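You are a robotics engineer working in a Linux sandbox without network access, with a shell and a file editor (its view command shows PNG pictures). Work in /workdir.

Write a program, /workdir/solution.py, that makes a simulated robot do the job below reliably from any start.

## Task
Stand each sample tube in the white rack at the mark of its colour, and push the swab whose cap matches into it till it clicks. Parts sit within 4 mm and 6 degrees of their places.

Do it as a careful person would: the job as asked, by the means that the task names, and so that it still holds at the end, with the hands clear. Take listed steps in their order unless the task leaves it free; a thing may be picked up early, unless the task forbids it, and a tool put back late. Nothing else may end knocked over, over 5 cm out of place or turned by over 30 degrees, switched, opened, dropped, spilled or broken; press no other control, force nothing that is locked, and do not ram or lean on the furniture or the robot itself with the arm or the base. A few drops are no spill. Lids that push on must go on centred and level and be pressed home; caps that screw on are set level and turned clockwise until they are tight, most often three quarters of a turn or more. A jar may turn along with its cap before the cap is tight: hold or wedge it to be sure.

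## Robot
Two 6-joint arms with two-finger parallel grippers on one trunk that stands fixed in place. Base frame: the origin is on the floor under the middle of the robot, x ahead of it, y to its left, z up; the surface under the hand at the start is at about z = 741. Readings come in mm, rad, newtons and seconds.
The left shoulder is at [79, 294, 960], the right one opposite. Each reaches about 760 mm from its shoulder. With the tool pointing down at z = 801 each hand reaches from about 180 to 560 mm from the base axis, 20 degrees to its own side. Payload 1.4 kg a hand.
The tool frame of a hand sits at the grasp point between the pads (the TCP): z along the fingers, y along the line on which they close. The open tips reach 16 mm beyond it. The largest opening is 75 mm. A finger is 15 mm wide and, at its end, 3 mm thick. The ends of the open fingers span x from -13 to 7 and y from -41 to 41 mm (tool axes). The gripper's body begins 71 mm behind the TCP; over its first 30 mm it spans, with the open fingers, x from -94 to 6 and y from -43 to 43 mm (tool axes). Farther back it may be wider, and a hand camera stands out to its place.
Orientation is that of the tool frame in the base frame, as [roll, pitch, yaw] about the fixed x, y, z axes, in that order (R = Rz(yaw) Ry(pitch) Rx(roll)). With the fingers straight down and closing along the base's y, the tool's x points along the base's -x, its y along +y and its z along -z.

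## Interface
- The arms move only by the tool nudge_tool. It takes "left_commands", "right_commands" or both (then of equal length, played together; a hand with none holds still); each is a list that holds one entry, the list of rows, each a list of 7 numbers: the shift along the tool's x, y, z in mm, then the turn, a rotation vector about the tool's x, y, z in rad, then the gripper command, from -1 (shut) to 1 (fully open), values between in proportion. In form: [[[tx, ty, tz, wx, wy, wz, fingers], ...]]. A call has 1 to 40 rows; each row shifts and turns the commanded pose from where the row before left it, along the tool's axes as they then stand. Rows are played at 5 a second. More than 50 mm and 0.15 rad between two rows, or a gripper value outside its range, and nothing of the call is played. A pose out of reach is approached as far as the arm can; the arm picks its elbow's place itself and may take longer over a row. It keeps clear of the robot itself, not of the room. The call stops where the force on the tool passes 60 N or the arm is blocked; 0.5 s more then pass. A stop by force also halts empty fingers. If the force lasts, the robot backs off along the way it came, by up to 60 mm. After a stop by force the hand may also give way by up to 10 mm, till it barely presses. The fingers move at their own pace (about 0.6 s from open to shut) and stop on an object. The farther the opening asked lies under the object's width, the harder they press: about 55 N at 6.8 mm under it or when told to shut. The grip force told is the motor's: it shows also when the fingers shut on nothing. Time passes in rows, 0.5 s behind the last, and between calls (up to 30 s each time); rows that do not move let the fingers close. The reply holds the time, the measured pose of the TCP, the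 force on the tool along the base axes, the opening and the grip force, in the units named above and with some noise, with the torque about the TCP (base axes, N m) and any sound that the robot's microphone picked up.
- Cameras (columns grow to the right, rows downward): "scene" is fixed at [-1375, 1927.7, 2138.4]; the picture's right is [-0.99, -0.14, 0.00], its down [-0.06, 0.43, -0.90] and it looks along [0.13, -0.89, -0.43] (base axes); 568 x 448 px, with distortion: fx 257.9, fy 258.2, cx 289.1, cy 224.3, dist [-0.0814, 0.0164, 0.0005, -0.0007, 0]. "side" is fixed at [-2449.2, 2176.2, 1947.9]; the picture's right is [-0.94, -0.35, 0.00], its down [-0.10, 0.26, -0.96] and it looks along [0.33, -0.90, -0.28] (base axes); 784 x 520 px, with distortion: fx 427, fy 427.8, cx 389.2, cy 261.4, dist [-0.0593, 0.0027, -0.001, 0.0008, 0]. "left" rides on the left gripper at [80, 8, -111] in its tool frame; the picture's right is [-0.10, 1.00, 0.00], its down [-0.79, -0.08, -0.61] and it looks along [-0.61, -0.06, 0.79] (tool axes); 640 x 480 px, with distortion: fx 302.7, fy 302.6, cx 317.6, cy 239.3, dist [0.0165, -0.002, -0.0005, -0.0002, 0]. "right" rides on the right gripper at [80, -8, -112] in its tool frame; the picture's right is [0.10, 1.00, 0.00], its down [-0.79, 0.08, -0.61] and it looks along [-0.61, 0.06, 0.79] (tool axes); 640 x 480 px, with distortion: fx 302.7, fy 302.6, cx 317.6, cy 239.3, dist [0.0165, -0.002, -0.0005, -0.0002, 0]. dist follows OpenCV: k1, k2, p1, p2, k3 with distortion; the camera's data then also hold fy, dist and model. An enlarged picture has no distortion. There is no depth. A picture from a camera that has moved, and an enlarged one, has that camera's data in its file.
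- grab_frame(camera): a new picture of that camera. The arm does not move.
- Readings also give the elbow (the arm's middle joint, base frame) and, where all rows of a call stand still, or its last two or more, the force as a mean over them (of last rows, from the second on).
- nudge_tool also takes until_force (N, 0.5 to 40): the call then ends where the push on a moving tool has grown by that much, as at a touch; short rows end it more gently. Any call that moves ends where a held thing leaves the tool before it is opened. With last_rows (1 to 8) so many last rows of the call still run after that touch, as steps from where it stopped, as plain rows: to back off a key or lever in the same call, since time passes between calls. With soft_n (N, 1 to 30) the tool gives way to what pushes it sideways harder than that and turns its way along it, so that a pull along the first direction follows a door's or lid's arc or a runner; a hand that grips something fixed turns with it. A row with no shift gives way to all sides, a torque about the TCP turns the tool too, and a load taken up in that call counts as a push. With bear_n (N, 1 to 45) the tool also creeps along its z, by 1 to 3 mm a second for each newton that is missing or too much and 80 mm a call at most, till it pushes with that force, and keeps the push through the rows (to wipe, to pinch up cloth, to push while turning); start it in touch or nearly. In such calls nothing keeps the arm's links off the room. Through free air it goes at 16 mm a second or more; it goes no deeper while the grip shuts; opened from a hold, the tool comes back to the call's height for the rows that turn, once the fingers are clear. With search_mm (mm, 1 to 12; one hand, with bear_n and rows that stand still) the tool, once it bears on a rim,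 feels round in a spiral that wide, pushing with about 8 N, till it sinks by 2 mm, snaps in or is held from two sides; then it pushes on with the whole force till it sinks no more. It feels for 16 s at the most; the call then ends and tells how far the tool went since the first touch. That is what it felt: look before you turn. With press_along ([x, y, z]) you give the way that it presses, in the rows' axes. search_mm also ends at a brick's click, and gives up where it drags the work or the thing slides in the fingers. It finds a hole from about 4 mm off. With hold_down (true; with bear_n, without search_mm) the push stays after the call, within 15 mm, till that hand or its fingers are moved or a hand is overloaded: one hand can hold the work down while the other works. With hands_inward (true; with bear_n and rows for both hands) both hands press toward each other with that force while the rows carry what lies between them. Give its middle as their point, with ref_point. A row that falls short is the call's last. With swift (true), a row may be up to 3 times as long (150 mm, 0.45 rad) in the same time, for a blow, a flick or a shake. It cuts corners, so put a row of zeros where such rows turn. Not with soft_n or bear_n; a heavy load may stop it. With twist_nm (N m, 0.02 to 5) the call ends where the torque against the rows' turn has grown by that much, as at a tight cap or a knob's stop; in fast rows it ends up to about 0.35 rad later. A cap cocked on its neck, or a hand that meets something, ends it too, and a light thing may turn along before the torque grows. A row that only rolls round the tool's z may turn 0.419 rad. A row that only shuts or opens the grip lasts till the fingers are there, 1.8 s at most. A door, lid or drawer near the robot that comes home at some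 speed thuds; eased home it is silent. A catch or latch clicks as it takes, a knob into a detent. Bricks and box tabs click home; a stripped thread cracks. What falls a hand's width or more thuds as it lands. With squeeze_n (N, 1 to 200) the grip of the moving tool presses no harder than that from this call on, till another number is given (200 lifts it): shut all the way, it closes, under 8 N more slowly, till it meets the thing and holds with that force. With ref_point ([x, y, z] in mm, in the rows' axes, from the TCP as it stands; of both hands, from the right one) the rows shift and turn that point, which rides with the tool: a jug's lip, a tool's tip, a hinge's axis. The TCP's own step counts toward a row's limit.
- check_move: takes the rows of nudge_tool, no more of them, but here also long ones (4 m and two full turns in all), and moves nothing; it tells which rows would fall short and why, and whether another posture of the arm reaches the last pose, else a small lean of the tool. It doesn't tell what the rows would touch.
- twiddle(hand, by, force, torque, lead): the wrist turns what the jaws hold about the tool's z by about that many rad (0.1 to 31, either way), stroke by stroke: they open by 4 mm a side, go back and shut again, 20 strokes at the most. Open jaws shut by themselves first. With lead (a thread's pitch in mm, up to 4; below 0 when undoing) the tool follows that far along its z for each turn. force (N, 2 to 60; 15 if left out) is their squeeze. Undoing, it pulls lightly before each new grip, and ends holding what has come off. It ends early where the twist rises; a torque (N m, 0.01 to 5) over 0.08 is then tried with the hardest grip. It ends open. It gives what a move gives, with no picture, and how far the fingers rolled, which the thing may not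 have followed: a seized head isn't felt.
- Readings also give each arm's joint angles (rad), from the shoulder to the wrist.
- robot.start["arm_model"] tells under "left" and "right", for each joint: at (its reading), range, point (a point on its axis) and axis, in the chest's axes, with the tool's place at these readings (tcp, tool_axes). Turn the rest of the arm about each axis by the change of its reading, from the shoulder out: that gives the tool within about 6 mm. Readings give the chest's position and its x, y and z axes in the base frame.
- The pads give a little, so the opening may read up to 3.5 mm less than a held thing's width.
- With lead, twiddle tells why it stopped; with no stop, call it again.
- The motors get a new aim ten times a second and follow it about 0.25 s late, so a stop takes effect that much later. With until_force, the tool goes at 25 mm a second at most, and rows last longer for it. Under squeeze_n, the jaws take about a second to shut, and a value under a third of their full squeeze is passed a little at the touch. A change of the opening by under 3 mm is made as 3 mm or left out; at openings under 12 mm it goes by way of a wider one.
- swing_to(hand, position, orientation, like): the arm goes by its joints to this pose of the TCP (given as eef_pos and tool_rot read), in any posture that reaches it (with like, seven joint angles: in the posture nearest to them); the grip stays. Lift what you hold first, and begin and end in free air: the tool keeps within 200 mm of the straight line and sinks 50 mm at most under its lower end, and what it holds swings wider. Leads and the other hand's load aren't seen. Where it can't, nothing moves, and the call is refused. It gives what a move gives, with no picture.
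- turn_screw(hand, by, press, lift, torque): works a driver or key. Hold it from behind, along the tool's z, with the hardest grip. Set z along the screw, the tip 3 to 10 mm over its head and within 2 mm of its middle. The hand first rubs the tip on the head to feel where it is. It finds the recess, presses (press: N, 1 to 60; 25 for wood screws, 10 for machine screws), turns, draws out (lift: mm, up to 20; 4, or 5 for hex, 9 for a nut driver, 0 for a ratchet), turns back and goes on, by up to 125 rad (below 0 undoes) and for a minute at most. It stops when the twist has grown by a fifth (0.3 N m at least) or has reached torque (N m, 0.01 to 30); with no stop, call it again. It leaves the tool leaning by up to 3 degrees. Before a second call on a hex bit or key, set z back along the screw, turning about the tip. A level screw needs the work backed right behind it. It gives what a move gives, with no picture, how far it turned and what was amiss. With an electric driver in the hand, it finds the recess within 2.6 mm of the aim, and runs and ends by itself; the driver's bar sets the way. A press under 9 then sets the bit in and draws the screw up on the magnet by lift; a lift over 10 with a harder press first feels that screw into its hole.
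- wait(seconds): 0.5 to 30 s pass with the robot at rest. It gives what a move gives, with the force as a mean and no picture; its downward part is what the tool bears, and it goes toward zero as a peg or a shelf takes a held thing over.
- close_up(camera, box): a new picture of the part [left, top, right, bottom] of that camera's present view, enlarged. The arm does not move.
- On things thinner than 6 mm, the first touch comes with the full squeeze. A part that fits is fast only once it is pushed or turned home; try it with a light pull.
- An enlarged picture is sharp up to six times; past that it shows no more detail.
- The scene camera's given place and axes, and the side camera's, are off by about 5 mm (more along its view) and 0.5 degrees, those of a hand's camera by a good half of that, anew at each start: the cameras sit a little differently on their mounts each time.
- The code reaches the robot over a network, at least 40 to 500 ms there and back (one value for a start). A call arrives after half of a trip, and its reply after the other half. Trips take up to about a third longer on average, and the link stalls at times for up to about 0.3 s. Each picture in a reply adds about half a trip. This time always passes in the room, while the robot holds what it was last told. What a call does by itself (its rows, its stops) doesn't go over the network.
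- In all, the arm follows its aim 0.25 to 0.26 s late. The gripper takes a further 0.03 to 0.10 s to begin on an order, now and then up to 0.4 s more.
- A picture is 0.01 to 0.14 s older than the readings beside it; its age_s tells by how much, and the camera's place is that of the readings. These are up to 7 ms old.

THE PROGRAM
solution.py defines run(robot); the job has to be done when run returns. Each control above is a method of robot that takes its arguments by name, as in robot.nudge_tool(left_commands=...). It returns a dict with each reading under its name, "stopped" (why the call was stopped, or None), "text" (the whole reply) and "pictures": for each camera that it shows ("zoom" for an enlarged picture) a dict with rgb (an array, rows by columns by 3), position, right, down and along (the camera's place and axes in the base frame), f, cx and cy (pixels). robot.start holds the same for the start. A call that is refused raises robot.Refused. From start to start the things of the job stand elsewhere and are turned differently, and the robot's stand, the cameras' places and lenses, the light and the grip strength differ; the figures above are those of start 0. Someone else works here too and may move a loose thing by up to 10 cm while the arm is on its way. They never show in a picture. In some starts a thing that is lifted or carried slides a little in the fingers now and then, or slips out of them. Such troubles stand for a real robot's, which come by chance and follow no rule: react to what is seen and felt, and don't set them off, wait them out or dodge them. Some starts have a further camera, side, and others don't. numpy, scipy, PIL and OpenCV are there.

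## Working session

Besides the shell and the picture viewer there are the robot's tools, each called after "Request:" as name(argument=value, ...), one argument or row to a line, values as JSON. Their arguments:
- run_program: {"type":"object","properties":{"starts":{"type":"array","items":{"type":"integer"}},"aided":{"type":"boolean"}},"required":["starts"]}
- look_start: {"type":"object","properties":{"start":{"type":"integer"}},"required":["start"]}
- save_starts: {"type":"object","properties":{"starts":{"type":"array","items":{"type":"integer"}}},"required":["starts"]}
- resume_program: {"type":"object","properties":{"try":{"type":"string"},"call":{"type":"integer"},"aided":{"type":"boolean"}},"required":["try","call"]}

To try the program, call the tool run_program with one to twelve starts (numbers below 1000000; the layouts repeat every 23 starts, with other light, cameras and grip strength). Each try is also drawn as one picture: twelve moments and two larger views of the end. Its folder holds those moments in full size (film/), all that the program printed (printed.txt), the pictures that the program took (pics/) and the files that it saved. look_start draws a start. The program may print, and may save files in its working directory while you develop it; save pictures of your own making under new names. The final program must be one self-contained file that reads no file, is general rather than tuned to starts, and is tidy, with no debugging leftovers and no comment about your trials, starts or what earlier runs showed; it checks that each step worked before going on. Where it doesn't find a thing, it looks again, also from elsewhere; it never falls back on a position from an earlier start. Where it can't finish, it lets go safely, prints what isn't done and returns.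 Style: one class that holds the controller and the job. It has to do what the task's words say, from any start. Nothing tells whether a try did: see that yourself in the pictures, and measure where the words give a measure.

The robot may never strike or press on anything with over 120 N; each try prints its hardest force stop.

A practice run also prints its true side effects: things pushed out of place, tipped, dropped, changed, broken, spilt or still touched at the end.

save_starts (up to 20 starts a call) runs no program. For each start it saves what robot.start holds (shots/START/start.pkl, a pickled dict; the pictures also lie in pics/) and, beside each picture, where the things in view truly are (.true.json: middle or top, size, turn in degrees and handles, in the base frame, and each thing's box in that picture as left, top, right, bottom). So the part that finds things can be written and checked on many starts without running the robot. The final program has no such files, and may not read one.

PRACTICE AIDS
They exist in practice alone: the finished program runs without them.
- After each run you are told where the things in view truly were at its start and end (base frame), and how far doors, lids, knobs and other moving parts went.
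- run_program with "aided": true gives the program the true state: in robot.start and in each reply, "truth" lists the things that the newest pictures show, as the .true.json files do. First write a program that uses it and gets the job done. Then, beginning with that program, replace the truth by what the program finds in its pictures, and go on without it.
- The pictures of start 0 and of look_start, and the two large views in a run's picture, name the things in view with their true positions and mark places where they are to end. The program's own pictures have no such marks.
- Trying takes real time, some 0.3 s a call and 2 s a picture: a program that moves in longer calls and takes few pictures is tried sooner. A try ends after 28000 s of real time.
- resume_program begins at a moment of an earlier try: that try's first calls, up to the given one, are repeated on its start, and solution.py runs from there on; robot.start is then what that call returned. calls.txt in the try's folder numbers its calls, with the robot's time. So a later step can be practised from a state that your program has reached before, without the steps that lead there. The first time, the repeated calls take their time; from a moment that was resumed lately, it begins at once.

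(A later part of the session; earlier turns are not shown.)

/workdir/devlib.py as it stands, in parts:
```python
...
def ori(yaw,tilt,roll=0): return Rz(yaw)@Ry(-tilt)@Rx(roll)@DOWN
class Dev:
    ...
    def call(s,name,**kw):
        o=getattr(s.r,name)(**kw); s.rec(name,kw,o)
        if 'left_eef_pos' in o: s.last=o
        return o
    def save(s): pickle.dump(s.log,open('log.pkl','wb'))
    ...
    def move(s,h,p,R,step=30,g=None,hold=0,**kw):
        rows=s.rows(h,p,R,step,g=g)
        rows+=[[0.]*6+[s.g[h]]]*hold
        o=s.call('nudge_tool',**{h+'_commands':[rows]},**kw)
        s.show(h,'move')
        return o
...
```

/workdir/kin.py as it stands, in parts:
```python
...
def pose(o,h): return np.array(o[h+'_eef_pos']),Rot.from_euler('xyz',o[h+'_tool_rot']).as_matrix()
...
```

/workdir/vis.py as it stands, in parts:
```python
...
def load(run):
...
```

```bash
cd /workdir && cat ba.py && cat e5.py && cat mont.py
```

```text
from vis import *
from mont import mont
import sys
HUE={'red':0,'yellow':44,'green':140,'blue':218,'purple':278}
def huemaps(v):
    hsv=cv2.cvtColor(cv2.GaussianBlur(v.img,(0,0),0.7)/255,cv2.COLOR_RGB2HSV); H,S,Vv=cv2.split(hsv)
    out={}
    for c,h in HUE.items():
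        d=(H-h+180)%360-180
        s0={'red':.6,'yellow':.6}.get(c,.3)
        out[c]=(np.exp(-(d/(14 if c in('red','yellow') else 30))**2)*np.clip((S-s0)/.1+.5,0,1)*(Vv>0.13)).astype(np.float32)
    return out
def samp(img,x):
    x=np.asarray(x,np.float32); sh=x.shape[:-1]; x=x.reshape(-1,2); n=len(x); m=-n%1000
    x=np.vstack([x,np.zeros((m,2),np.float32)]).reshape(-1,1000,2)
    r=cv2.remap(img,x,None,cv2.INTER_LINEAR,borderMode=cv2.BORDER_REPLICATE)
    return r.reshape(n+m,-1)[:n].reshape(sh+img.shape[2:])
def line(a,b,out,n):
    t=np.linspace(.1,.9,n)[:,None]; a=np.array(a,float); b=np.array(b,float)
    return a+t*(b-a),np.tile((b-a)/np.linalg.norm(b-a),(n,1)),np.tile(np.array(out,float),(n,1))
def arc(c,r,a0,a1,n,out):
    a=np.linspace(a0,a1,n); e=np.c_[np.cos(a),np.sin(a),0*a]
    return np.array(c)+r*e,np.c_[-np.sin(a),np.cos(a),0*a],(e if out is None else np.tile(np.array(out,float),(n,1)))
G=dict(rx=448.,ry=48.,rz=786.,ryaw=0.,pitch=46.5,ma=14.5,mw0=14.,mw1=27.,mz=0.2,front=30.,fz0=-7.,fz1=-24.,fa=14.5,back=-27.,half=115.,hr=9.3,hz=-1.5,fw=30.2,
       tr=8.7,b0=8.,b1=28.,l1=52.,tx=395.8,ty=307.8,tyaw=-37.7,tp=42.2,tz=836.2,
       sx=404.,sy=-184.,syaw=5.5,sp=42.2,sz=851.4,cr=7.5,cc=1.2,fr=9.,f0=21.,f1=25.5,fc=1.)
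RC=['purple','blue','green','yellow','red']; TC=['yellow','blue','purple','red','green']; SC=['blue','red','green','purple','yellow']
def Rz(a): return rotv([0,0,np.radians(a)])
def model(g,cam,vis=None):
    E=[]; R=Rz(g['ryaw']); o=np.array([g['rx'],g['ry'],g['rz']]); c=R.T@(cam-o)
    def add(e,kind,col,ok=True): E.append((e[0]@R.T+o,e[1]@R.T,e[2]@R.T,kind,col,ok))
    for k in range(5):
        y=(k-2)*g['pitch']; a=g['ma']; x0,x1,z=-g['mw0'],-g['mw1'],g['mz']
        for e in [line((x0,y-a,z),(x0,y+a,z),(1,0,0),6),line((x1,y-a,z),(x1,y+a,z),(-1,0,0),6),line((x0,y-a,z),(x1,y-a,z),(0,-1,0),4),line((x0,y+a,z),(x1,y+a,z),(0,1,0),4)]: add(e,'mark',RC[k])
        x=-g['fw']; a=g['fa']; z0,z1=g['fz0'],g['fz1']; ok=(x-c[0])>0.25*np.linalg.norm(c-[x,y,0])
        for e in [line((x,y-a,z0),(x,y+a,z0),(0,0,1),6),line((x,y-a,z1),(x,y+a,z1),(0,0,-1),6),line((x,y-a,z0),(x,y-a,z1),(0,-1,0),4),line((x,y+a,z0),(x,y+a,z1),(0,1,0),4)]: add(e,'fmark',RC[k],ok)
        add(arc((0,y,g['hz']),g['hr'],0,2*np.pi*15/16,16,None),'hole',None)
    add(line((-g['back'],-g['half'],0),(-g['back'],g['half'],0),(1,0,0),20),'white',None,c[0]<-g['back']-10)
    for sg in(-1,1): add(line((-g['back'],sg*g['half'],0),(-g['front'],sg*g['half'],0),(0,sg,0),8),'white',None,sg*c[1]<g['half']-10)
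    R=np.eye(3)
    for k in range(5):
        o=np.array([g['tx'],g['ty'],g['tz']])+Rz(g['tyaw'])[:,0]*(k-2)*g['tp']; c=cam-o; a=np.arctan2(c[1],c[0]); r=g['tr']; b=np.arccos(min(1,r/np.hypot(*c[:2]))); ok=np.hypot(*c[:2])>0.5*c[2]
        for sg in(-1,1):
            e=np.array([np.cos(a+sg*b),np.sin(a+sg*b),0]); add(line(r*e-[0,0,g['b0']],r*e-[0,0,g['b1']],e,6),'band',TC[k],ok)
        add(arc((0,0,-g['b0']),r,a-1,a+1,7,(0,0,1)),'band',TC[k],ok); add(arc((0,0,-g['b1']),r,a-1,a+1,7,(0,0,-1)),'band',TC[k],ok)
    for k in range(5):
        o=np.array([g['sx'],g['sy'],g['sz']])+Rz(g['syaw'])[:,0]*(k-2)*g['sp']; c=cam-o; a=np.arctan2(c[1],c[0]); r=g['cr']; b=np.arccos(min(1,r/np.hypot(*c[:2]))); ok=np.hypot(*c[:2])>0.5*c[2]
        for sg in(-1,1):
            e=np.array([np.cos(a+sg*b),np.sin(a+sg*b),0]); add(line(r*e-[0,0,2],r*e-[0,0,14],e,5),'cap',SC[k],ok)
            add(line(g['fr']*e-[0,0,g['f0']+1],g['fr']*e-[0,0,g['f1']],e,2),'cap',SC[k],ok)
        st=np.hypot(*c[:2])>c[2]
        add(arc((0,0,0 if st else -g['cc']),r-g['cc'] if st else r,a+np.pi-.9,a+np.pi+.9,7,None),'cap',SC[k],ok); add(arc((0,0,-g['f1']),g['fr'],a-1.1,a+1.1,7,None),'cap',SC[k],ok)
    P=np.vstack([e[0] for e in E]); 
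    if vis=='P': return P
    return P,np.vstack([e[1] for e in E]),np.vstack([e[2] for e in E]),np.concatenate([[e[3]]*len(e[0]) for e in E]),np.concatenate([[str(e[4])]*len(e[0]) for e in E]),np.concatenate([[e[5]]*len(e[0]) for e in E])
def vpose(v,d): return v.p+d[:3], rotv(d[3:]/300)@v.R
def geom(v,d,g):
    p,R=vpose(v,d); P,T,O,kind,col,ok=model(g,p)
    x=v.proj(P,p,R); t=v.proj(P+T*.1,p,R)-x; n=np.c_[-t[:,1],t[:,0]]; n/=np.linalg.norm(n,axis=1)[:,None]+1e-9
    n*=np.sign(((v.proj(P+O*.1,p,R)-x)*n).sum(1))[:,None]
    ok=ok&(((P-p)@R)[:,2]>60)&(x>8).all(1)&(x<v.size-8).all(1)
    Y=(P-p)@R; ok&=~((Y[:,1]/Y[:,2]>-0.15)&(np.abs(Y[:,0]/Y[:,2])>0.2))&(Y[:,1]/Y[:,2]<0.35)
    return x,n,kind,col,ok
def measure(v,d,g,reach):
    x,n,kind,col,ok=geom(v,d,g); z=v.f[0]/303
    t=np.arange(-reach*z-3,reach*z+3.01,.5); tg=np.c_[-n[:,1],n[:,0]]
    pts=x[:,None]+t[None,:,None]*n[:,None]
    prof=sum(samp(v.img,pts+s*tg[:,None]) for s in(-1,0,1))/3
    prof=cv2.GaussianBlur(prof,(5,1),1.0)
    gr=prof[:,6:-4]-prof[:,4:-6]; mag=np.linalg.norm(gr,axis=2); like=np.zeros(pts.shape[:2],np.float32)
    for c in HUE: like[col==c]=samp(v.maps[c],pts[col==c])
    sc=mag*np.clip(like[:,1:-9]-like[:,9:-1],0,1)
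    h=kind=='hole'; sc[h]=np.clip(gr[h].sum(2),0,None)/1.7
    w=kind=='white'; sc[w]=np.clip(-gr[w][:,:,2],0,None)*1.5
    i=np.clip(sc.argmax(1),2,sc.shape[1]-3); r=np.arange(len(i)); best=sc[r,i]
    i=np.clip(i+np.stack([mag[r,i+j] for j in(-2,-1,0,1,2)],1).argmax(1)-2,1,sc.shape[1]-2)
    a,b,c=mag[r,i-1],mag[r,i],mag[r,i+1]; off=t[5:-5][i]+.5*np.clip((a-c)/(2*(a-2*b+c)-1e-6),-1,1)
    ok&=best>6
    return x+n*off[:,None],n,ok,kind
if __name__=='__main__':
    L,V=load('004_start0'); V=[v for v in V if v.call>0]
    groups=[]
    for v in V:
        v.maps=huemaps(v)
        if not v.zoom: groups.append([])
        groups[-1].append(v)
    D=np.zeros((len(groups),6)); g=dict(G)
    for gi,gr in enumerate(groups):
        v=gr[0]; x,n,kind,col,ok=geom(v,D[gi],g); best=(-1,)
        sh=np.stack(np.meshgrid(np.arange(-24,25),np.arange(-24,25)),-1).reshape(-1,2); sc=0
        for c in HUE:
            m=ok&(col==c)
            if m.any():
                mp=cv2.GaussianBlur(v.maps[c],(0,0),2); sc=sc+(samp(mp,(x-2*n)[m][None]+sh[:,None])-.5*samp(mp,(x+3*n)[m][None]+sh[:,None])).sum(1)
        s=sh[np.argmax(sc)]; D[gi,3:]=v.R@np.array([s[1],-s[0],0.])
    keys=[k for k in g if k not in('front','l1','f0','fc')]
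    sig={k:5. for k in keys}; sig.update(tx=.3,ty=.3,tz=.3,sx=.3,sy=.3,sz=.3,tyaw=.3,syaw=.3,tp=.1,sp=.1,cc=.3,mz=.2)
    for it,reach in enumerate([7,6,5,4,3,3,2,2,1.5,1.5,1.5,1.5]):
        ks=keys if it>0 else []; N=len(ks)+6*len(groups); H=np.zeros((N,N)); b=np.zeros(N); allr=[]
        for gi,gr in enumerate(groups):
            p,R=vpose(gr[0],D[gi]); P=model(g,p,'P'); dP=[(model({**g,k:g[k]+.01},p,'P')-P)/.01 for k in ks]
            for v in gr:
                y,n,ok,kind=measure(v,D[gi],g,reach); p,R=vpose(v,D[gi]); z=(v.f[0]/303)**.7
                f=lambda P,p,R:((v.proj(P[ok],p,R)-y[ok])*n[ok]).sum(1)/z
                r=f(P,p,R); Jm=[(f(P+d*.01,p,R)-r)/.01 for d in dP]+[(f(P,*vpose(v,D[gi]+e*.01))-r)/.01 for e in np.eye(6)]
                Jm=np.array(Jm).T; w=1/(1+(r/(reach/4))**2)**2/0.5**2; idx=np.r_[np.arange(len(ks)),len(ks)+6*gi+np.arange(6)].astype(int)
                H[np.ix_(idx,idx)]+=Jm.T@(Jm*w[:,None]); b[idx]-=Jm.T@(w*r); allr.append(r); v.res=(y[ok],r,kind[ok])
            idx=len(ks)+6*gi+np.arange(6); H[idx,idx]+=1/8**2; b[idx]-=D[gi]/8**2
        for i,k in enumerate(ks): H[i,i]+=1/sig[k]**2; b[i]-=(g[k]-G[k])/sig[k]**2
        dx=np.linalg.solve(H,b)
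        for i,k in enumerate(ks): g[k]+=dx[i]
        D+=dx[len(ks):].reshape(-1,6); r=np.concatenate(allr); print(it,len(r),np.median(np.abs(r)))
    print({k:round(float(x),2) for k,x in g.items()})
    C=np.sqrt(np.diag(np.linalg.inv(H)))[len(ks):].reshape(-1,6); ims=[]; out=[]
    for gi,gr in enumerate(groups):
        v=gr[0]; p,R=vpose(v,D[gi]); print(v.hand,v.call,D[gi,:3],np.degrees(D[gi,3:]/300),'sd',C[gi,:3],np.degrees(C[gi,3:]/300),np.median(np.abs(v.res[1])).round(2))
        out.append(dict(hand=v.hand,q=joints(v.o,v.hand),tool=pose(v.o,v.hand),rp=v.p,rR=v.R,p=p,R=R,sd=C[gi]))
        v=gr[1]; im=v.rgb[:,:,::-1].copy(); x,n,kind,col,ok=geom(v,D[gi],g)
        for u in x[ok]: cv2.circle(im,tuple(np.round(u).astype(int).tolist()),1,(255,255,0),-1)
        ims.append(im)
    pickle.dump((g,out),open('tmp/ba0.pkl','wb'))
    mont([ims[i] for i in(0,1,3,8,11,12,19,22,23)],'tmp/m1.png',3,1)
OFF={'left':np.radians([-0.64,1.28,-1.08,1.95,-0.99,-2.79]),'right':np.radians([1,-0.81,1.37,-1.78,1.59,-1.79])}
def run(robot):
    d=Dev(robot)
    def tm(h,p,R,dp=(0,0,0),**kw):
        q,e=d.K[h].ik(np.array(p,float),R,d.qc[h]); p1,R1=d.K[h].fk(q-OFF[h])
        return d.move(h,np.array(p)+dp,R1,hold=5,**kw)
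    def shot(h,*z):
        d.call('grab_frame',camera=h)
        for b in z: d.call('close_up',camera=h,box=b)
    try:
        tm('right',[400,-60,930],ori(0,0))
        tm('left',[330,110,960],ori(-70,50)); shot('left')
        tm('right',[400,-60,930],ori(80,10)); shot('left')
        tm('right',[400,-60,930],ori(80,10),g=-0.1); shot('left')
        tm('right',[400,-60,930],ori(-60,0),g=-1); shot('left'); shot('right',[240,140,400,260])
        tm('right',[330,-190,930],ori(0,25),g=1)
        tm('left',[329,359,900],ori(0,25),g=0); shot('left')
        tm('left',[329,359,828],ori(0,25),(1,0.5,4),step=15); shot('left',[200,80,440,260])
        o=d.move('left',*d.cmd['left'],g=-1,hold=7,squeeze_n=30); print(o['left_gripper_width'],o['left_finger_force']); shot('left',[200,80,440,260])
        o=tm('left',[329,359,920],ori(0,25),(1,0.5,4),step=10); print(o['left_gripper_width'],o['left_finger_force']); shot('left',[200,80,440,260],[280,80,400,170])
        tm('right',[320,-192,920],ori(0,25),g=0); shot('right')
        tm('right',[320,-192,843],ori(0,25),(-3,-1,0),step=15); shot('right',[200,80,440,260])
        o=d.move('right',*d.cmd['right'],g=-1,hold=7,squeeze_n=30); print(o['right_gripper_width'],o['right_finger_force']); shot('right',[200,80,440,260])
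        o=tm('right',[320,-192,950],ori(0,25),(-3,-1,0),step=10); print(o['right_gripper_width'],o['right_finger_force']); shot('right',[200,80,440,260],[260,140,380,230])
        tm('left',[330,90,960],ori(-60,25)); tm('right',[330,-60,960],ori(60,25)); shot('left'); shot('right')
        tm('left',[300,60,960],ori(-30,25)); tm('right',[380,-40,930],ori(0,25)); shot('left',[40,100,300,295])
        tm('left',[380,60,930],ori(0,25)); tm('right',[300,-60,960],ori(30,25)); shot('right',[340,100,600,295])
        o=d.move('right',*d.cmd['right'],g=-1,hold=7,squeeze_n=200); print(o['right_gripper_width'],o['right_finger_force'])
        o=d.move('left',*d.cmd['left'],g=-1,hold=7,squeeze_n=200); print(o['left_gripper_width'],o['left_finger_force']); print([t for t in o['truth'] if t['name'] in('yellow banded tube','blue capped swab')])
    finally: d.save()
import sys,cv2,numpy as np
def mont(files,out,cols=2,scale=1.0,label=True):
    ims=[]
    for f in files:
        im=cv2.imread(f) if isinstance(f,str) else f
        im=cv2.resize(im,None,fx=scale,fy=scale,interpolation=cv2.INTER_AREA if scale<1 else cv2.INTER_CUBIC)
        if label and isinstance(f,str): cv2.putText(im,f[-32:],(4,14),0,0.45,(0,255,255),1)
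        ims.append(im)
    h=max(i.shape[0] for i in ims); w=max(i.shape[1] for i in ims)
    rows=(len(ims)+cols-1)//cols
    M=np.zeros((rows*h,cols*w,3),np.uint8)
    for k,i in enumerate(ims):
        M[k//cols*h:k//cols*h+i.shape[0],k%cols*w:k%cols*w+i.shape[1]]=i
    cv2.imwrite(out,M)
if __name__=='__main__':
    mont(sys.argv[4:],sys.argv[1],int(sys.argv[2]),float(sys.argv[3]))
```

```bash
cd /workdir && ls runs/006_start0 runs/006_start0/pics && cat runs/006_start0/calls.txt | head -60 && python -c "
import pickle,numpy as np
g,out=pickle.load(open('tmp/ba1.pkl','rb'))
print({k:round(float(x),2) for k,x in g.items()})
L=pickle.load(open('tmp/layouts.pkl','rb'))
np.set_printoptions(precision=0,suppress=True,linewidth=200)
print(type(L)); print(L[0])
"; cat shots/0/pics/*left*.true.json | head -80
```

```text
runs/006_start0:
calls.txt
film
film.png
log.pkl
pics
printed.txt
solution.py

runs/006_start0/pics:
000_left.json
000_left.png
000_right.json
000_right.png
000_scene.json
000_scene.png
000_side.json
000_side.png
004_left.json
004_left.png
006_left.json
006_left.png
009_left.json
009_left.png
012_left.json
012_left.png
013_right.json
013_right.png
014_zoom.json
014_zoom.png
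018_left.json
018_left.png
020_left.json
020_left.png
021_zoom.json
021_zoom.png
024_left.json
024_left.png
025_zoom.json
025_zoom.png
027_left.json
027_left.png
028_zoom.json
028_zoom.png
029_zoom.json
029_zoom.png
032_right.json
032_right.png
035_right.json
035_right.png
036_zoom.json
036_zoom.png
038_right.json
038_right.png
039_zoom.json
039_zoom.png
042_right.json
042_right.png
043_zoom.json
043_zoom.png
044_zoom.json
044_zoom.png
048_left.json
048_left.png
049_right.json
049_right.png
053_left.json
053_left.png
054_zoom.json
054_zoom.png
057_right.json
057_right.png
058_zoom.json
058_zoom.png
1 4.3 s nudge_tool
2 8.6 s nudge_tool
3 8.8 s grab_frame
4 13.2 s nudge_tool
5 13.4 s grab_frame
6 15.8 s nudge_tool
7 16.0 s grab_frame
8 22.0 s nudge_tool
9 22.2 s grab_frame
10 22.5 s grab_frame
11 22.8 s close_up
12 26.6 s nudge_tool
13 30.5 s nudge_tool
14 30.7 s grab_frame
15 33.5 s nudge_tool
16 33.8 s grab_frame
17 34.1 s close_up
18 37.3 s nudge_tool
19 37.5 s grab_frame
20 37.8 s close_up
21 41.6 s nudge_tool
22 41.8 s grab_frame
23 42.1 s close_up
24 42.4 s close_up
25 44.4 s nudge_tool
26 44.6 s grab_frame
27 47.6 s nudge_tool
28 47.8 s grab_frame
29 48.3 s close_up
30 51.5 s nudge_tool
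31 51.8 s grab_frame
32 52.1 s close_up
33 56.1 s nudge_tool
34 56.3 s grab_frame
35 56.6 s close_up
36 56.9 s close_up
37 60.8 s nudge_tool
38 64.2 s nudge_tool
39 64.4 s grab_frame
40 64.7 s grab_frame
41 67.5 s nudge_tool
42 71.0 s nudge_tool
43 71.2 s grab_frame
44 71.5 s close_up
45 73.0 s nudge_tool
46 73.9 s nudge_tool
47 74.1 s grab_frame
48 74.4 s close_up
49 76.8 s nudge_tool
50 79.1 s nudge_tool
{'rx': 434.04, 'ry': 60.34, 'rz': 781.07, 'ryaw': -4.78, 'pitch': 45.24, 'ma': 14.07, 'mw0': 15.06, 'mw1': 27.07, 'mz': 0.21, 'front': 30.0, 'fz0': -3.74, 'fz1': -18.3, 'fa': 14.1, 'back': -22.22, 'half': 115.73, 'hr': 9.06, 'hz': -1.98, 'fw': 30.34, 'tr': 8.59, 'b0': 6.21, 'b1': 28.05, 'l1': 52.0, 'tx': 395.74, 'ty': 307.68, 'tyaw': -37.53, 'tp': 42.23, 'tz': 836.22, 'sx': 404.03, 'sy': -184.0, 'syaw': 5.51, 'sp': 42.25, 'sz': 851.36, 'cr': 7.67, 'cc': 1.17, 'fr': 8.78, 'f0': 21.0, 'f1': 25.08, 'fc': 1.0}
<class 'dict'>
{'table': 741.0, 'scale': np.float64(1.0016677954222106), 'tubes': array([[329., 359.],
       [362., 333.],
       [396., 308.],
       [429., 282.],
       [462., 256.]]), 'swabs': array([[ 320., -192.],
       [ 362., -188.],
       [ 404., -184.],
       [ 446., -180.],
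       [ 488., -176.]]), 'holes': array([[429., -39.],
       [433.,   6.],
       [436.,  51.],
       [440.,  96.],
       [444., 141.]]), 'ryaw': np.float64(-4.967849997675607)}
{"time_s": 0.0, "things": [{"name": "red banded tube", "centre": [429.0, 282.0, 791.0], "size": [17.0, 17.0, 90.0], "yaw": -128.0, "tilt": 0, "foot_top_z": [746.0, 836.0], "box": [395, 176, 428, 220]}, {"name": "yellow banded tube", "centre": [329.0, 359.0, 791.0], "size": [17.0, 17.0, 90.0], "yaw": -128.0, "tilt": 0, "foot_top_z": [746.0, 836.0], "box": [482, 58, 549, 96]}, {"name": "green banded tube", "centre": [463.0, 256.0, 791.0], "size": [17.0, 17.0, 90.0], "yaw": -128.0, "tilt": 0, "foot_top_z": [746.0, 836.0], "box": [373, 205, 399, 252]}, {"name": "blue banded tube", "centre": [362.0, 334.0, 791.0], "size": [17.0, 17.0, 90.0], "yaw": -128.0, "tilt": 0, "foot_top_z": [746.0, 836.0], "box": [448, 103, 502, 146]}, {"name": "purple banded tube", "centre": [396.0, 308.0, 791.0], "size": [17.0, 17.0, 90.0], "yaw": -128.0, "tilt": 0, "foot_top_z": [746.0, 836.0], "box": [420, 142, 462, 187]}, {"name": "red capped swab", "centre": [362.0, -188.0, 800.0], "size": [18.0, 18.0, 104.0], "yaw": -84.0, "tilt": 0, "foot_top_z": [748.0, 851.0], "box": [-8, 174, -3, 180]}, {"name": "yellow capped swab", "centre": [488.0, -176.0, 800.0], "size": [18.0, 18.0, 104.0], "yaw": -84.0, "tilt": 0, "foot_top_z": [748.0, 851.0], "box": [4, 256, 73, 318]}, {"name": "green capped swab", "centre": [404.0, -184.0, 800.0], "size": [18.0, 18.0, 104.0], "yaw": -84.0, "tilt": 0, "foot_top_z": [748.0, 851.0], "box": [-8, 205, 25, 227]}, {"name": "blue capped swab", "centre": [320.0, -192.0, 800.0], "size": [18.0, 18.0, 104.0], "yaw": -84.0, "tilt": 0, "foot_top_z": [748.0, 851.0]}, {"name": "purple capped swab", "centre":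 [446.0, -180.0, 800.0], "size": [18.0, 18.0, 104.0], "yaw": -84.0, "tilt": 0, "foot_top_z": [748.0, 851.0], "box": [-8, 232, 51, 287]}, {"name": "grey tube block", "centre": [396.0, 308.0, 756.0], "size": [48.0, 217.0, 30.0], "yaw": -128.0, "tilt": 0, "foot_top_z": [741.0, 771.0], "box": [351, 25, 536, 231]}, {"name": "sample swab leaflet", "centre": [645.0, 119.0, 874.0], "size": [422.0, 194.0, 267.0], "yaw": -85.0, "tilt": 0, "foot_top_z": [741.0, 1007.0], "box": [123, 246, 499, 483]}, {"name": "swab stand", "centre": [404.0, -184.0, 783.0], "size": [60.0, 225.0, 85.0], "yaw": -84.0, "tilt": 0, "foot_top_z": [741.0, 826.0], "box": [-9, 133, 106, 315]}, {"name": "teal swab", "centre": [497.0, 455.0, 756.0], "size": [80.0, 5.0, 5.0], "yaw": -5.0, "tilt": 0, "foot_top_z": [753.0, 759.0], "box": [530, 180, 558, 237]}, {"name": "teal swab", "centre": [499.0, 480.0, 756.0], "size": [80.0, 5.0, 5.0], "yaw": -5.0, "tilt": 0, "foot_top_z": [753.0, 759.0], "box": [550, 178, 581, 236]}, {"name": "oil stained swab", "centre": [501.0, 506.0, 756.0], "size": [73.0, 5.0, 5.0], "yaw": -5.0, "tilt": 0, "foot_top_z": [753.0, 758.0], "box": [572, 180, 603, 233]}]}
```

View /workdir/start0/pics/000_left.png

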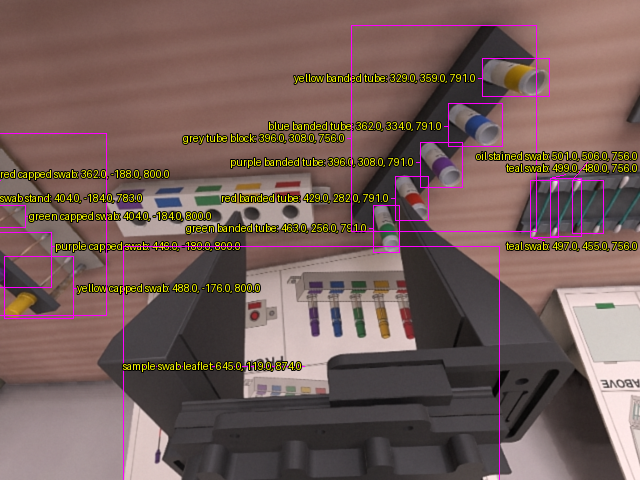

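```bash
cd /workdir && P=runs/006_start0/pics; python mont.py tmp/m1.png 3 1 $P/018_left.png $P/020_left.png $P/021_zoom.png $P/027_left.png $P/028_zoom.png $P/029_zoom.png; python mont.py tmp/m2.png 3 1 $P/032_right.png $P/035_right.png $P/036_zoom.png $P/042_right.png $P/043_zoom.png $P/044_zoom.png;  python mont.py tmp/m3.png 3 1 $P/004_left.png $P/006_left.png $P/009_left.png $P/012_left.png $P/013_right.png $P/014_zoom.png
```

```text
(no output)
```

View /workdir/tmp/m1.png

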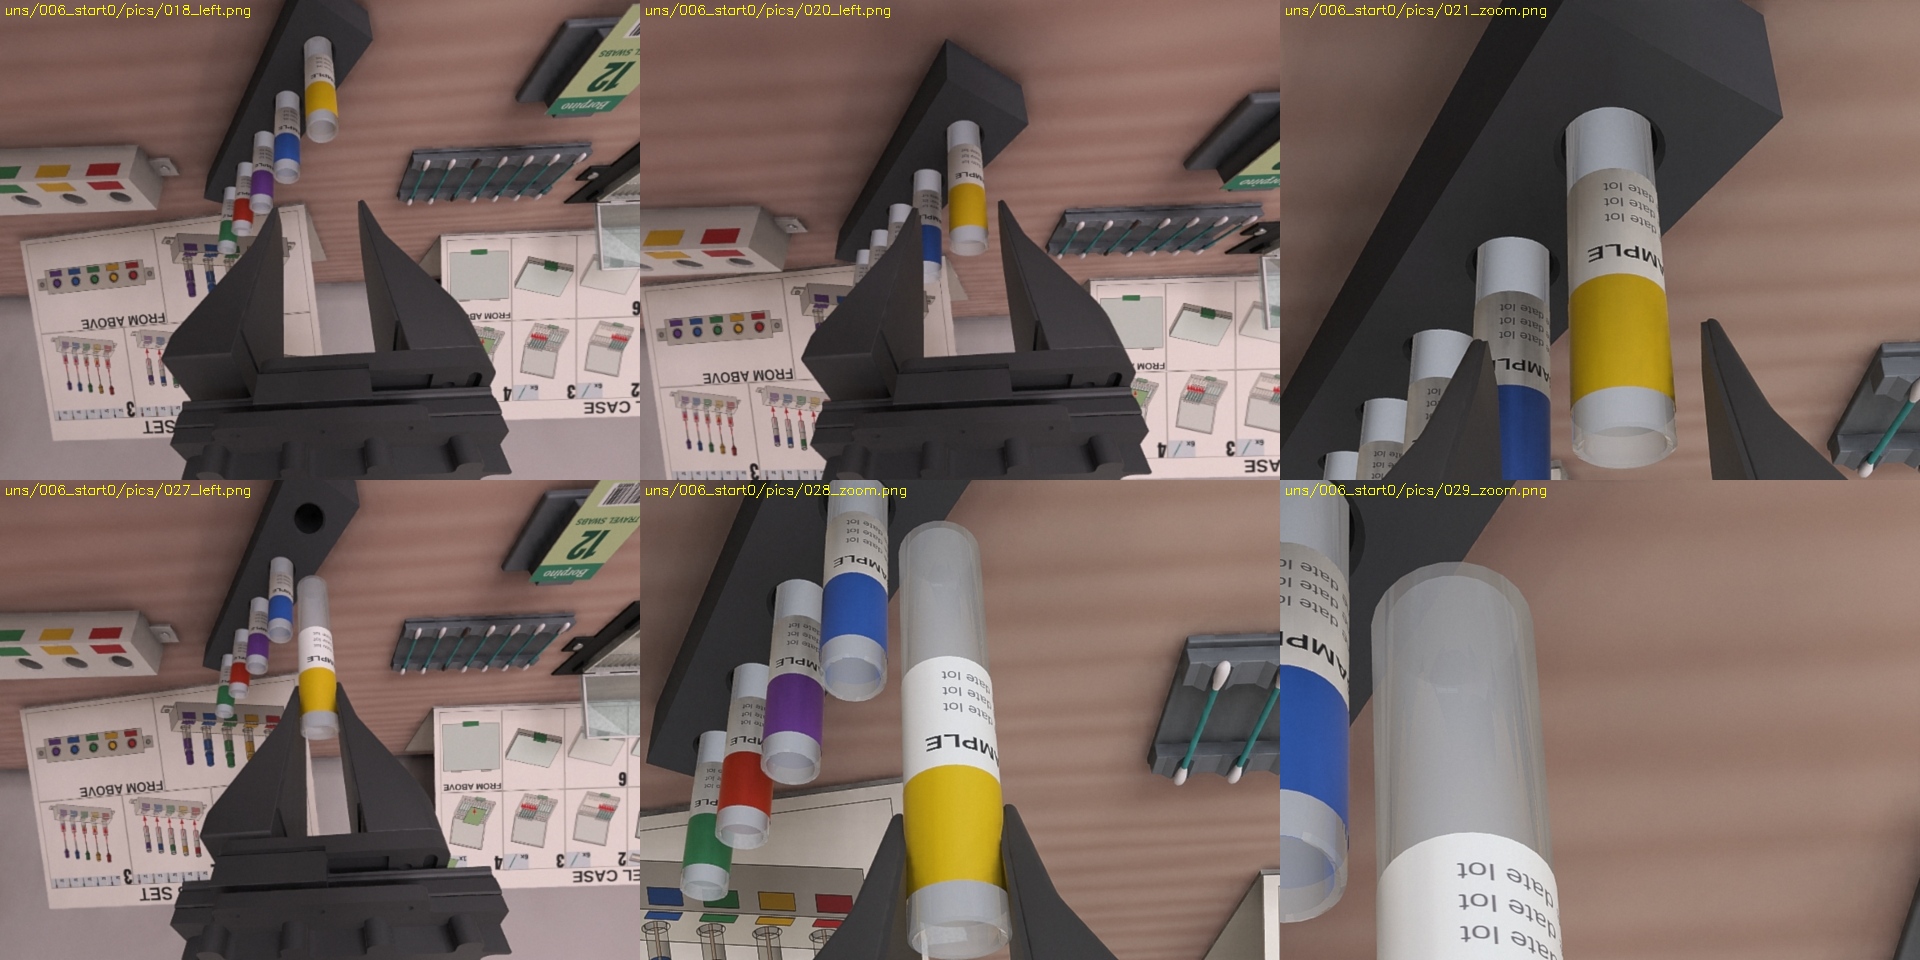

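View /workdir/tmp/m2.png

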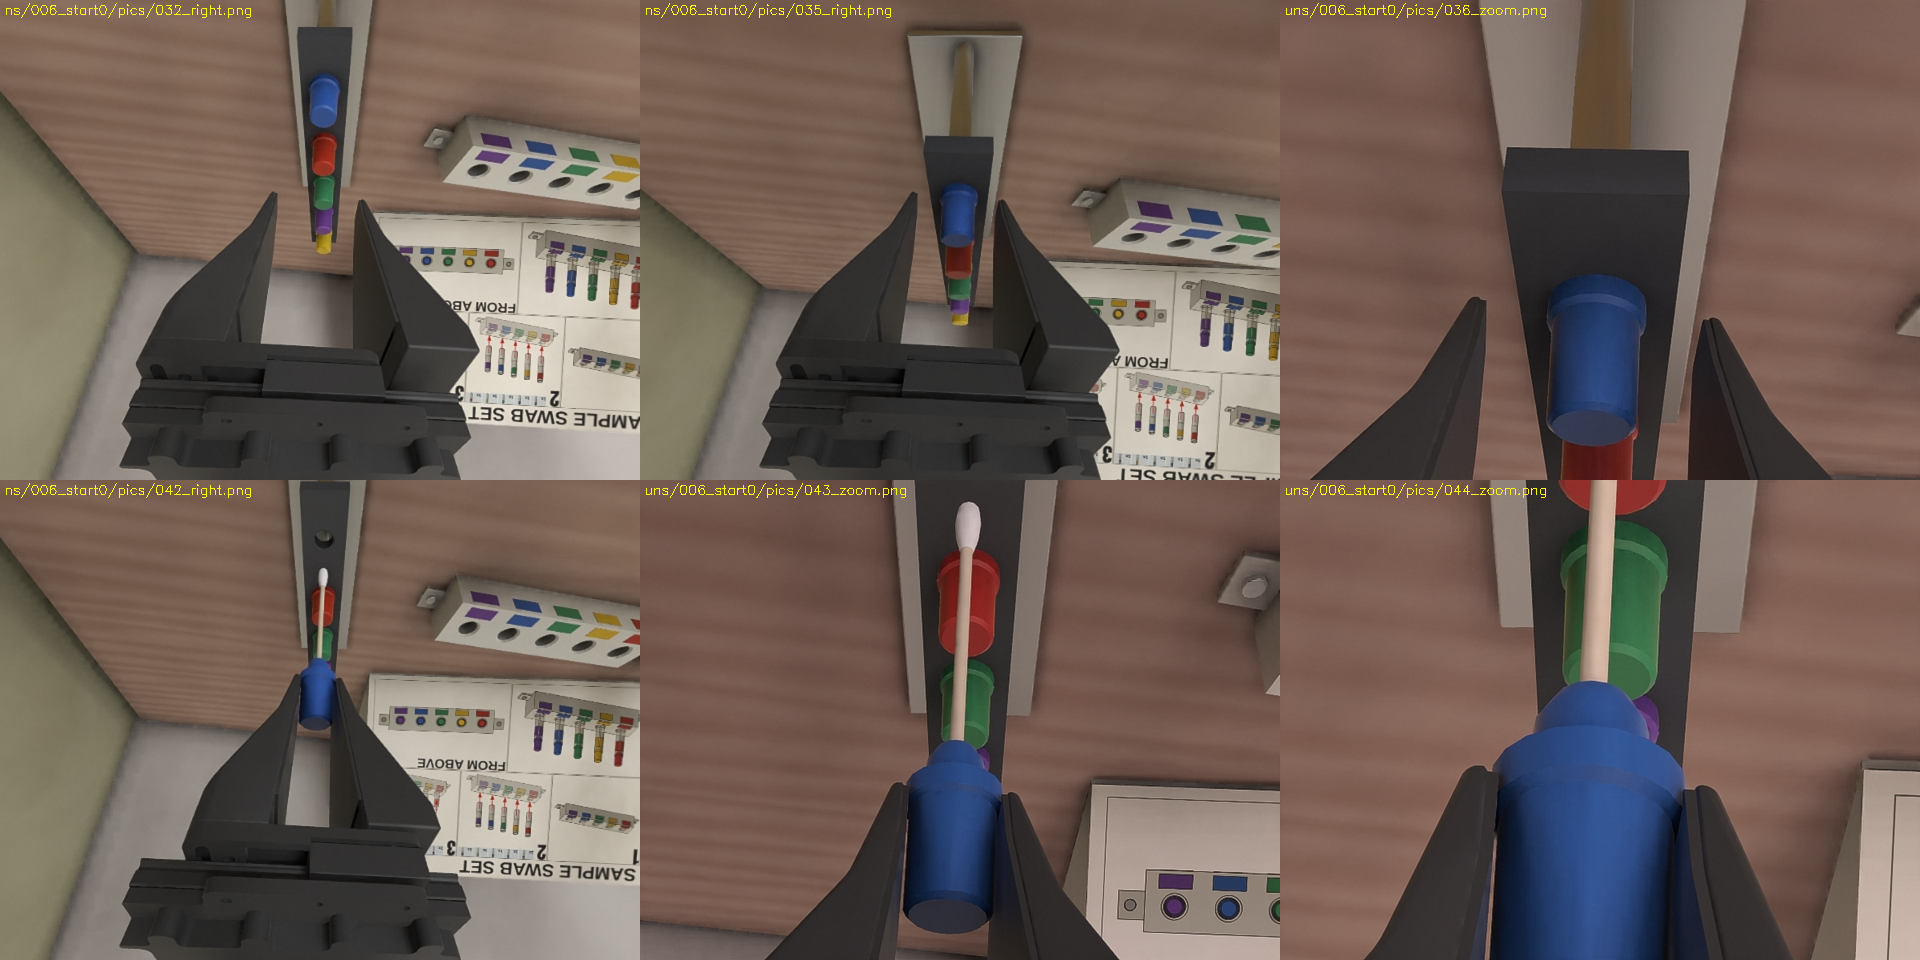

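View /workdir/tmp/m3.png

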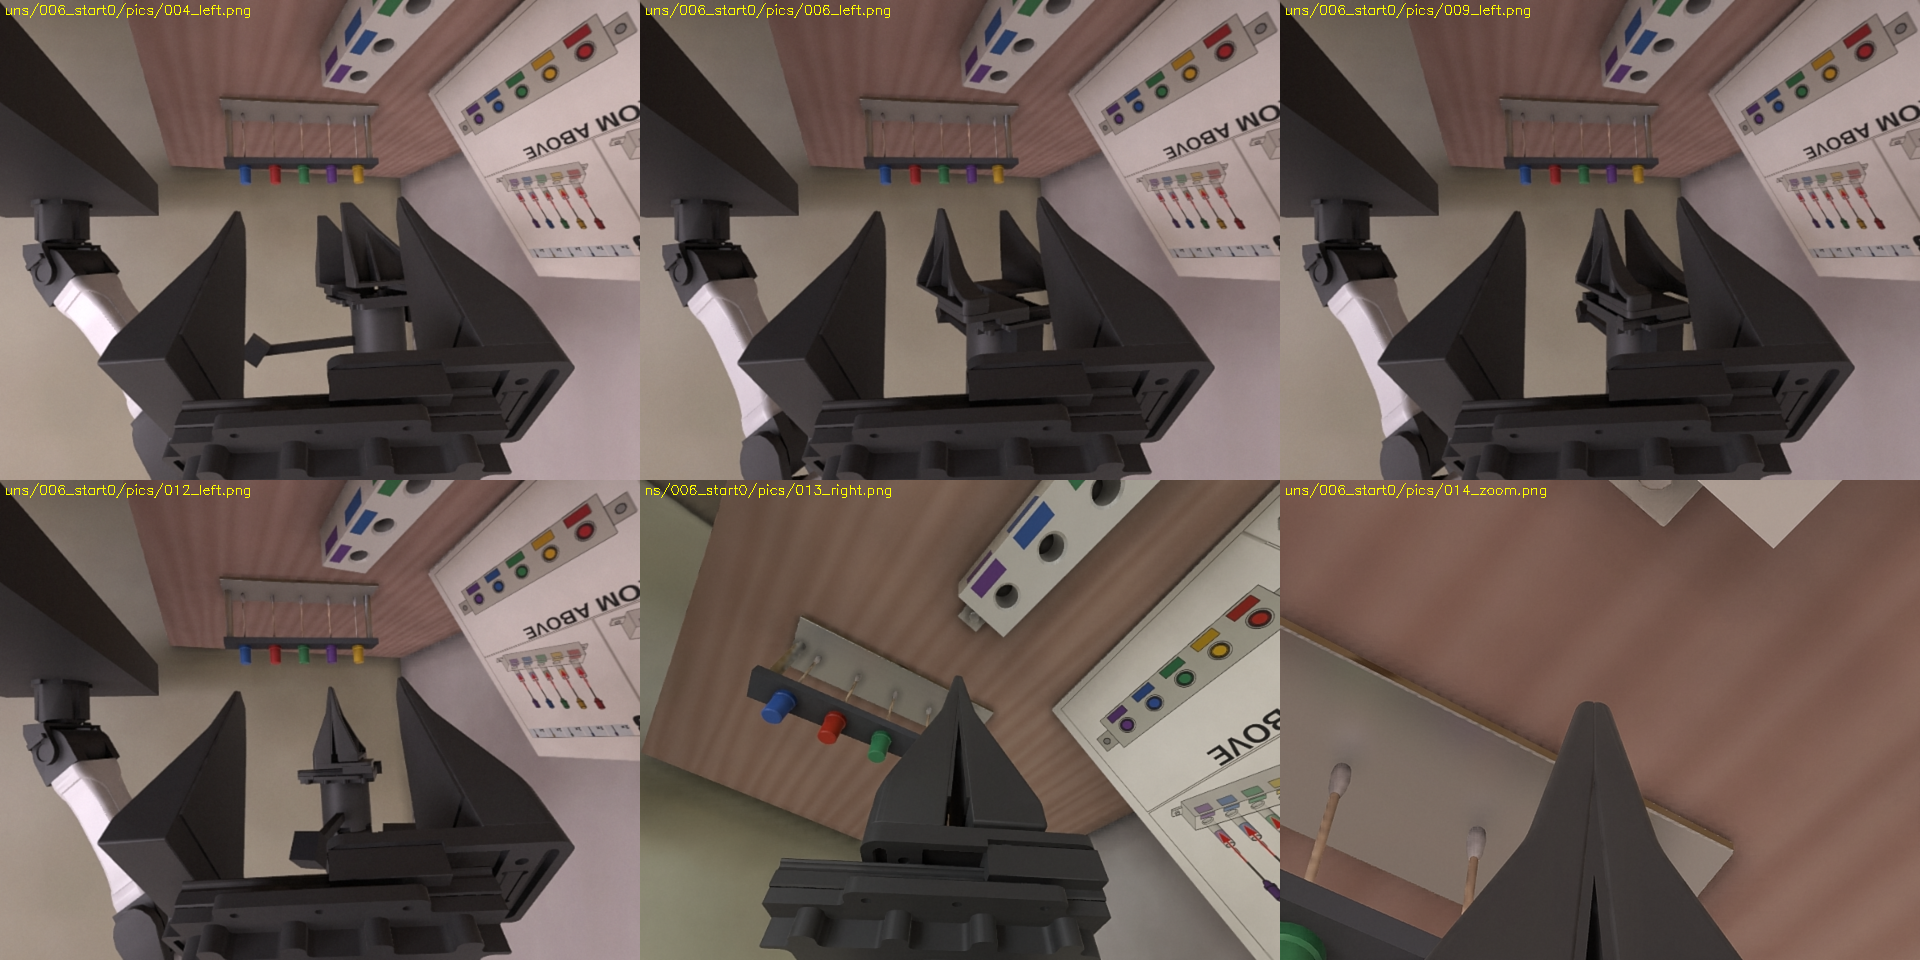

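```bash
cd /workdir && cat > e6.py <<'EOF'
def run(robot):
    d=Dev(robot); h='left'
    try:
        R=ori(-20,25); p=np.array([400,130,900.])
        d.move(h,p,R,hold=6,g=-1)
        for ax in (1,0,2):
            for sg,n in((1,8),(-1,12),(1,8)):
                for i in range(n):
                    p[ax]+=sg; d.move(h,p,R,hold=2)
        d.call('wait',seconds=2)
        p=np.array([300,130,785.]); R=ori(-20,10)
        d.move(h,p,R,hold=5)
        def rep(tag):
            o=d.last; print(tag,o['time_s'],pose(o,h)[0],o[h+'_ft_force'],o['stopped'],d.cmd[h][0])
        rep('pre')
        o=d.move(h,p-[0,0,45],R,step=3,until_force=8); rep('touch'); print(o['text'][:600]); print([k for k in o])
        d.move(h,*d.cmd[h],hold=4); rep('still')
        for i in range(7):
            d.move(h,d.cmd[h][0]-[0,0,2],R,hold=2); rep('press')
            if abs(d.last[h+'_ft_force'][2])>35: break
        for i in range(12):
            d.move(h,d.cmd[h][0]+[0,0,2],R,hold=2); rep('up')
        d.move(h,d.cmd[h][0]+[0,0,40],R,hold=4); rep('free')
    finally: d.save()
EOF
(echo "QUIET=1"; cat kin.py devlib.py e6.py) > solution.py
```

```text
(no output)
```

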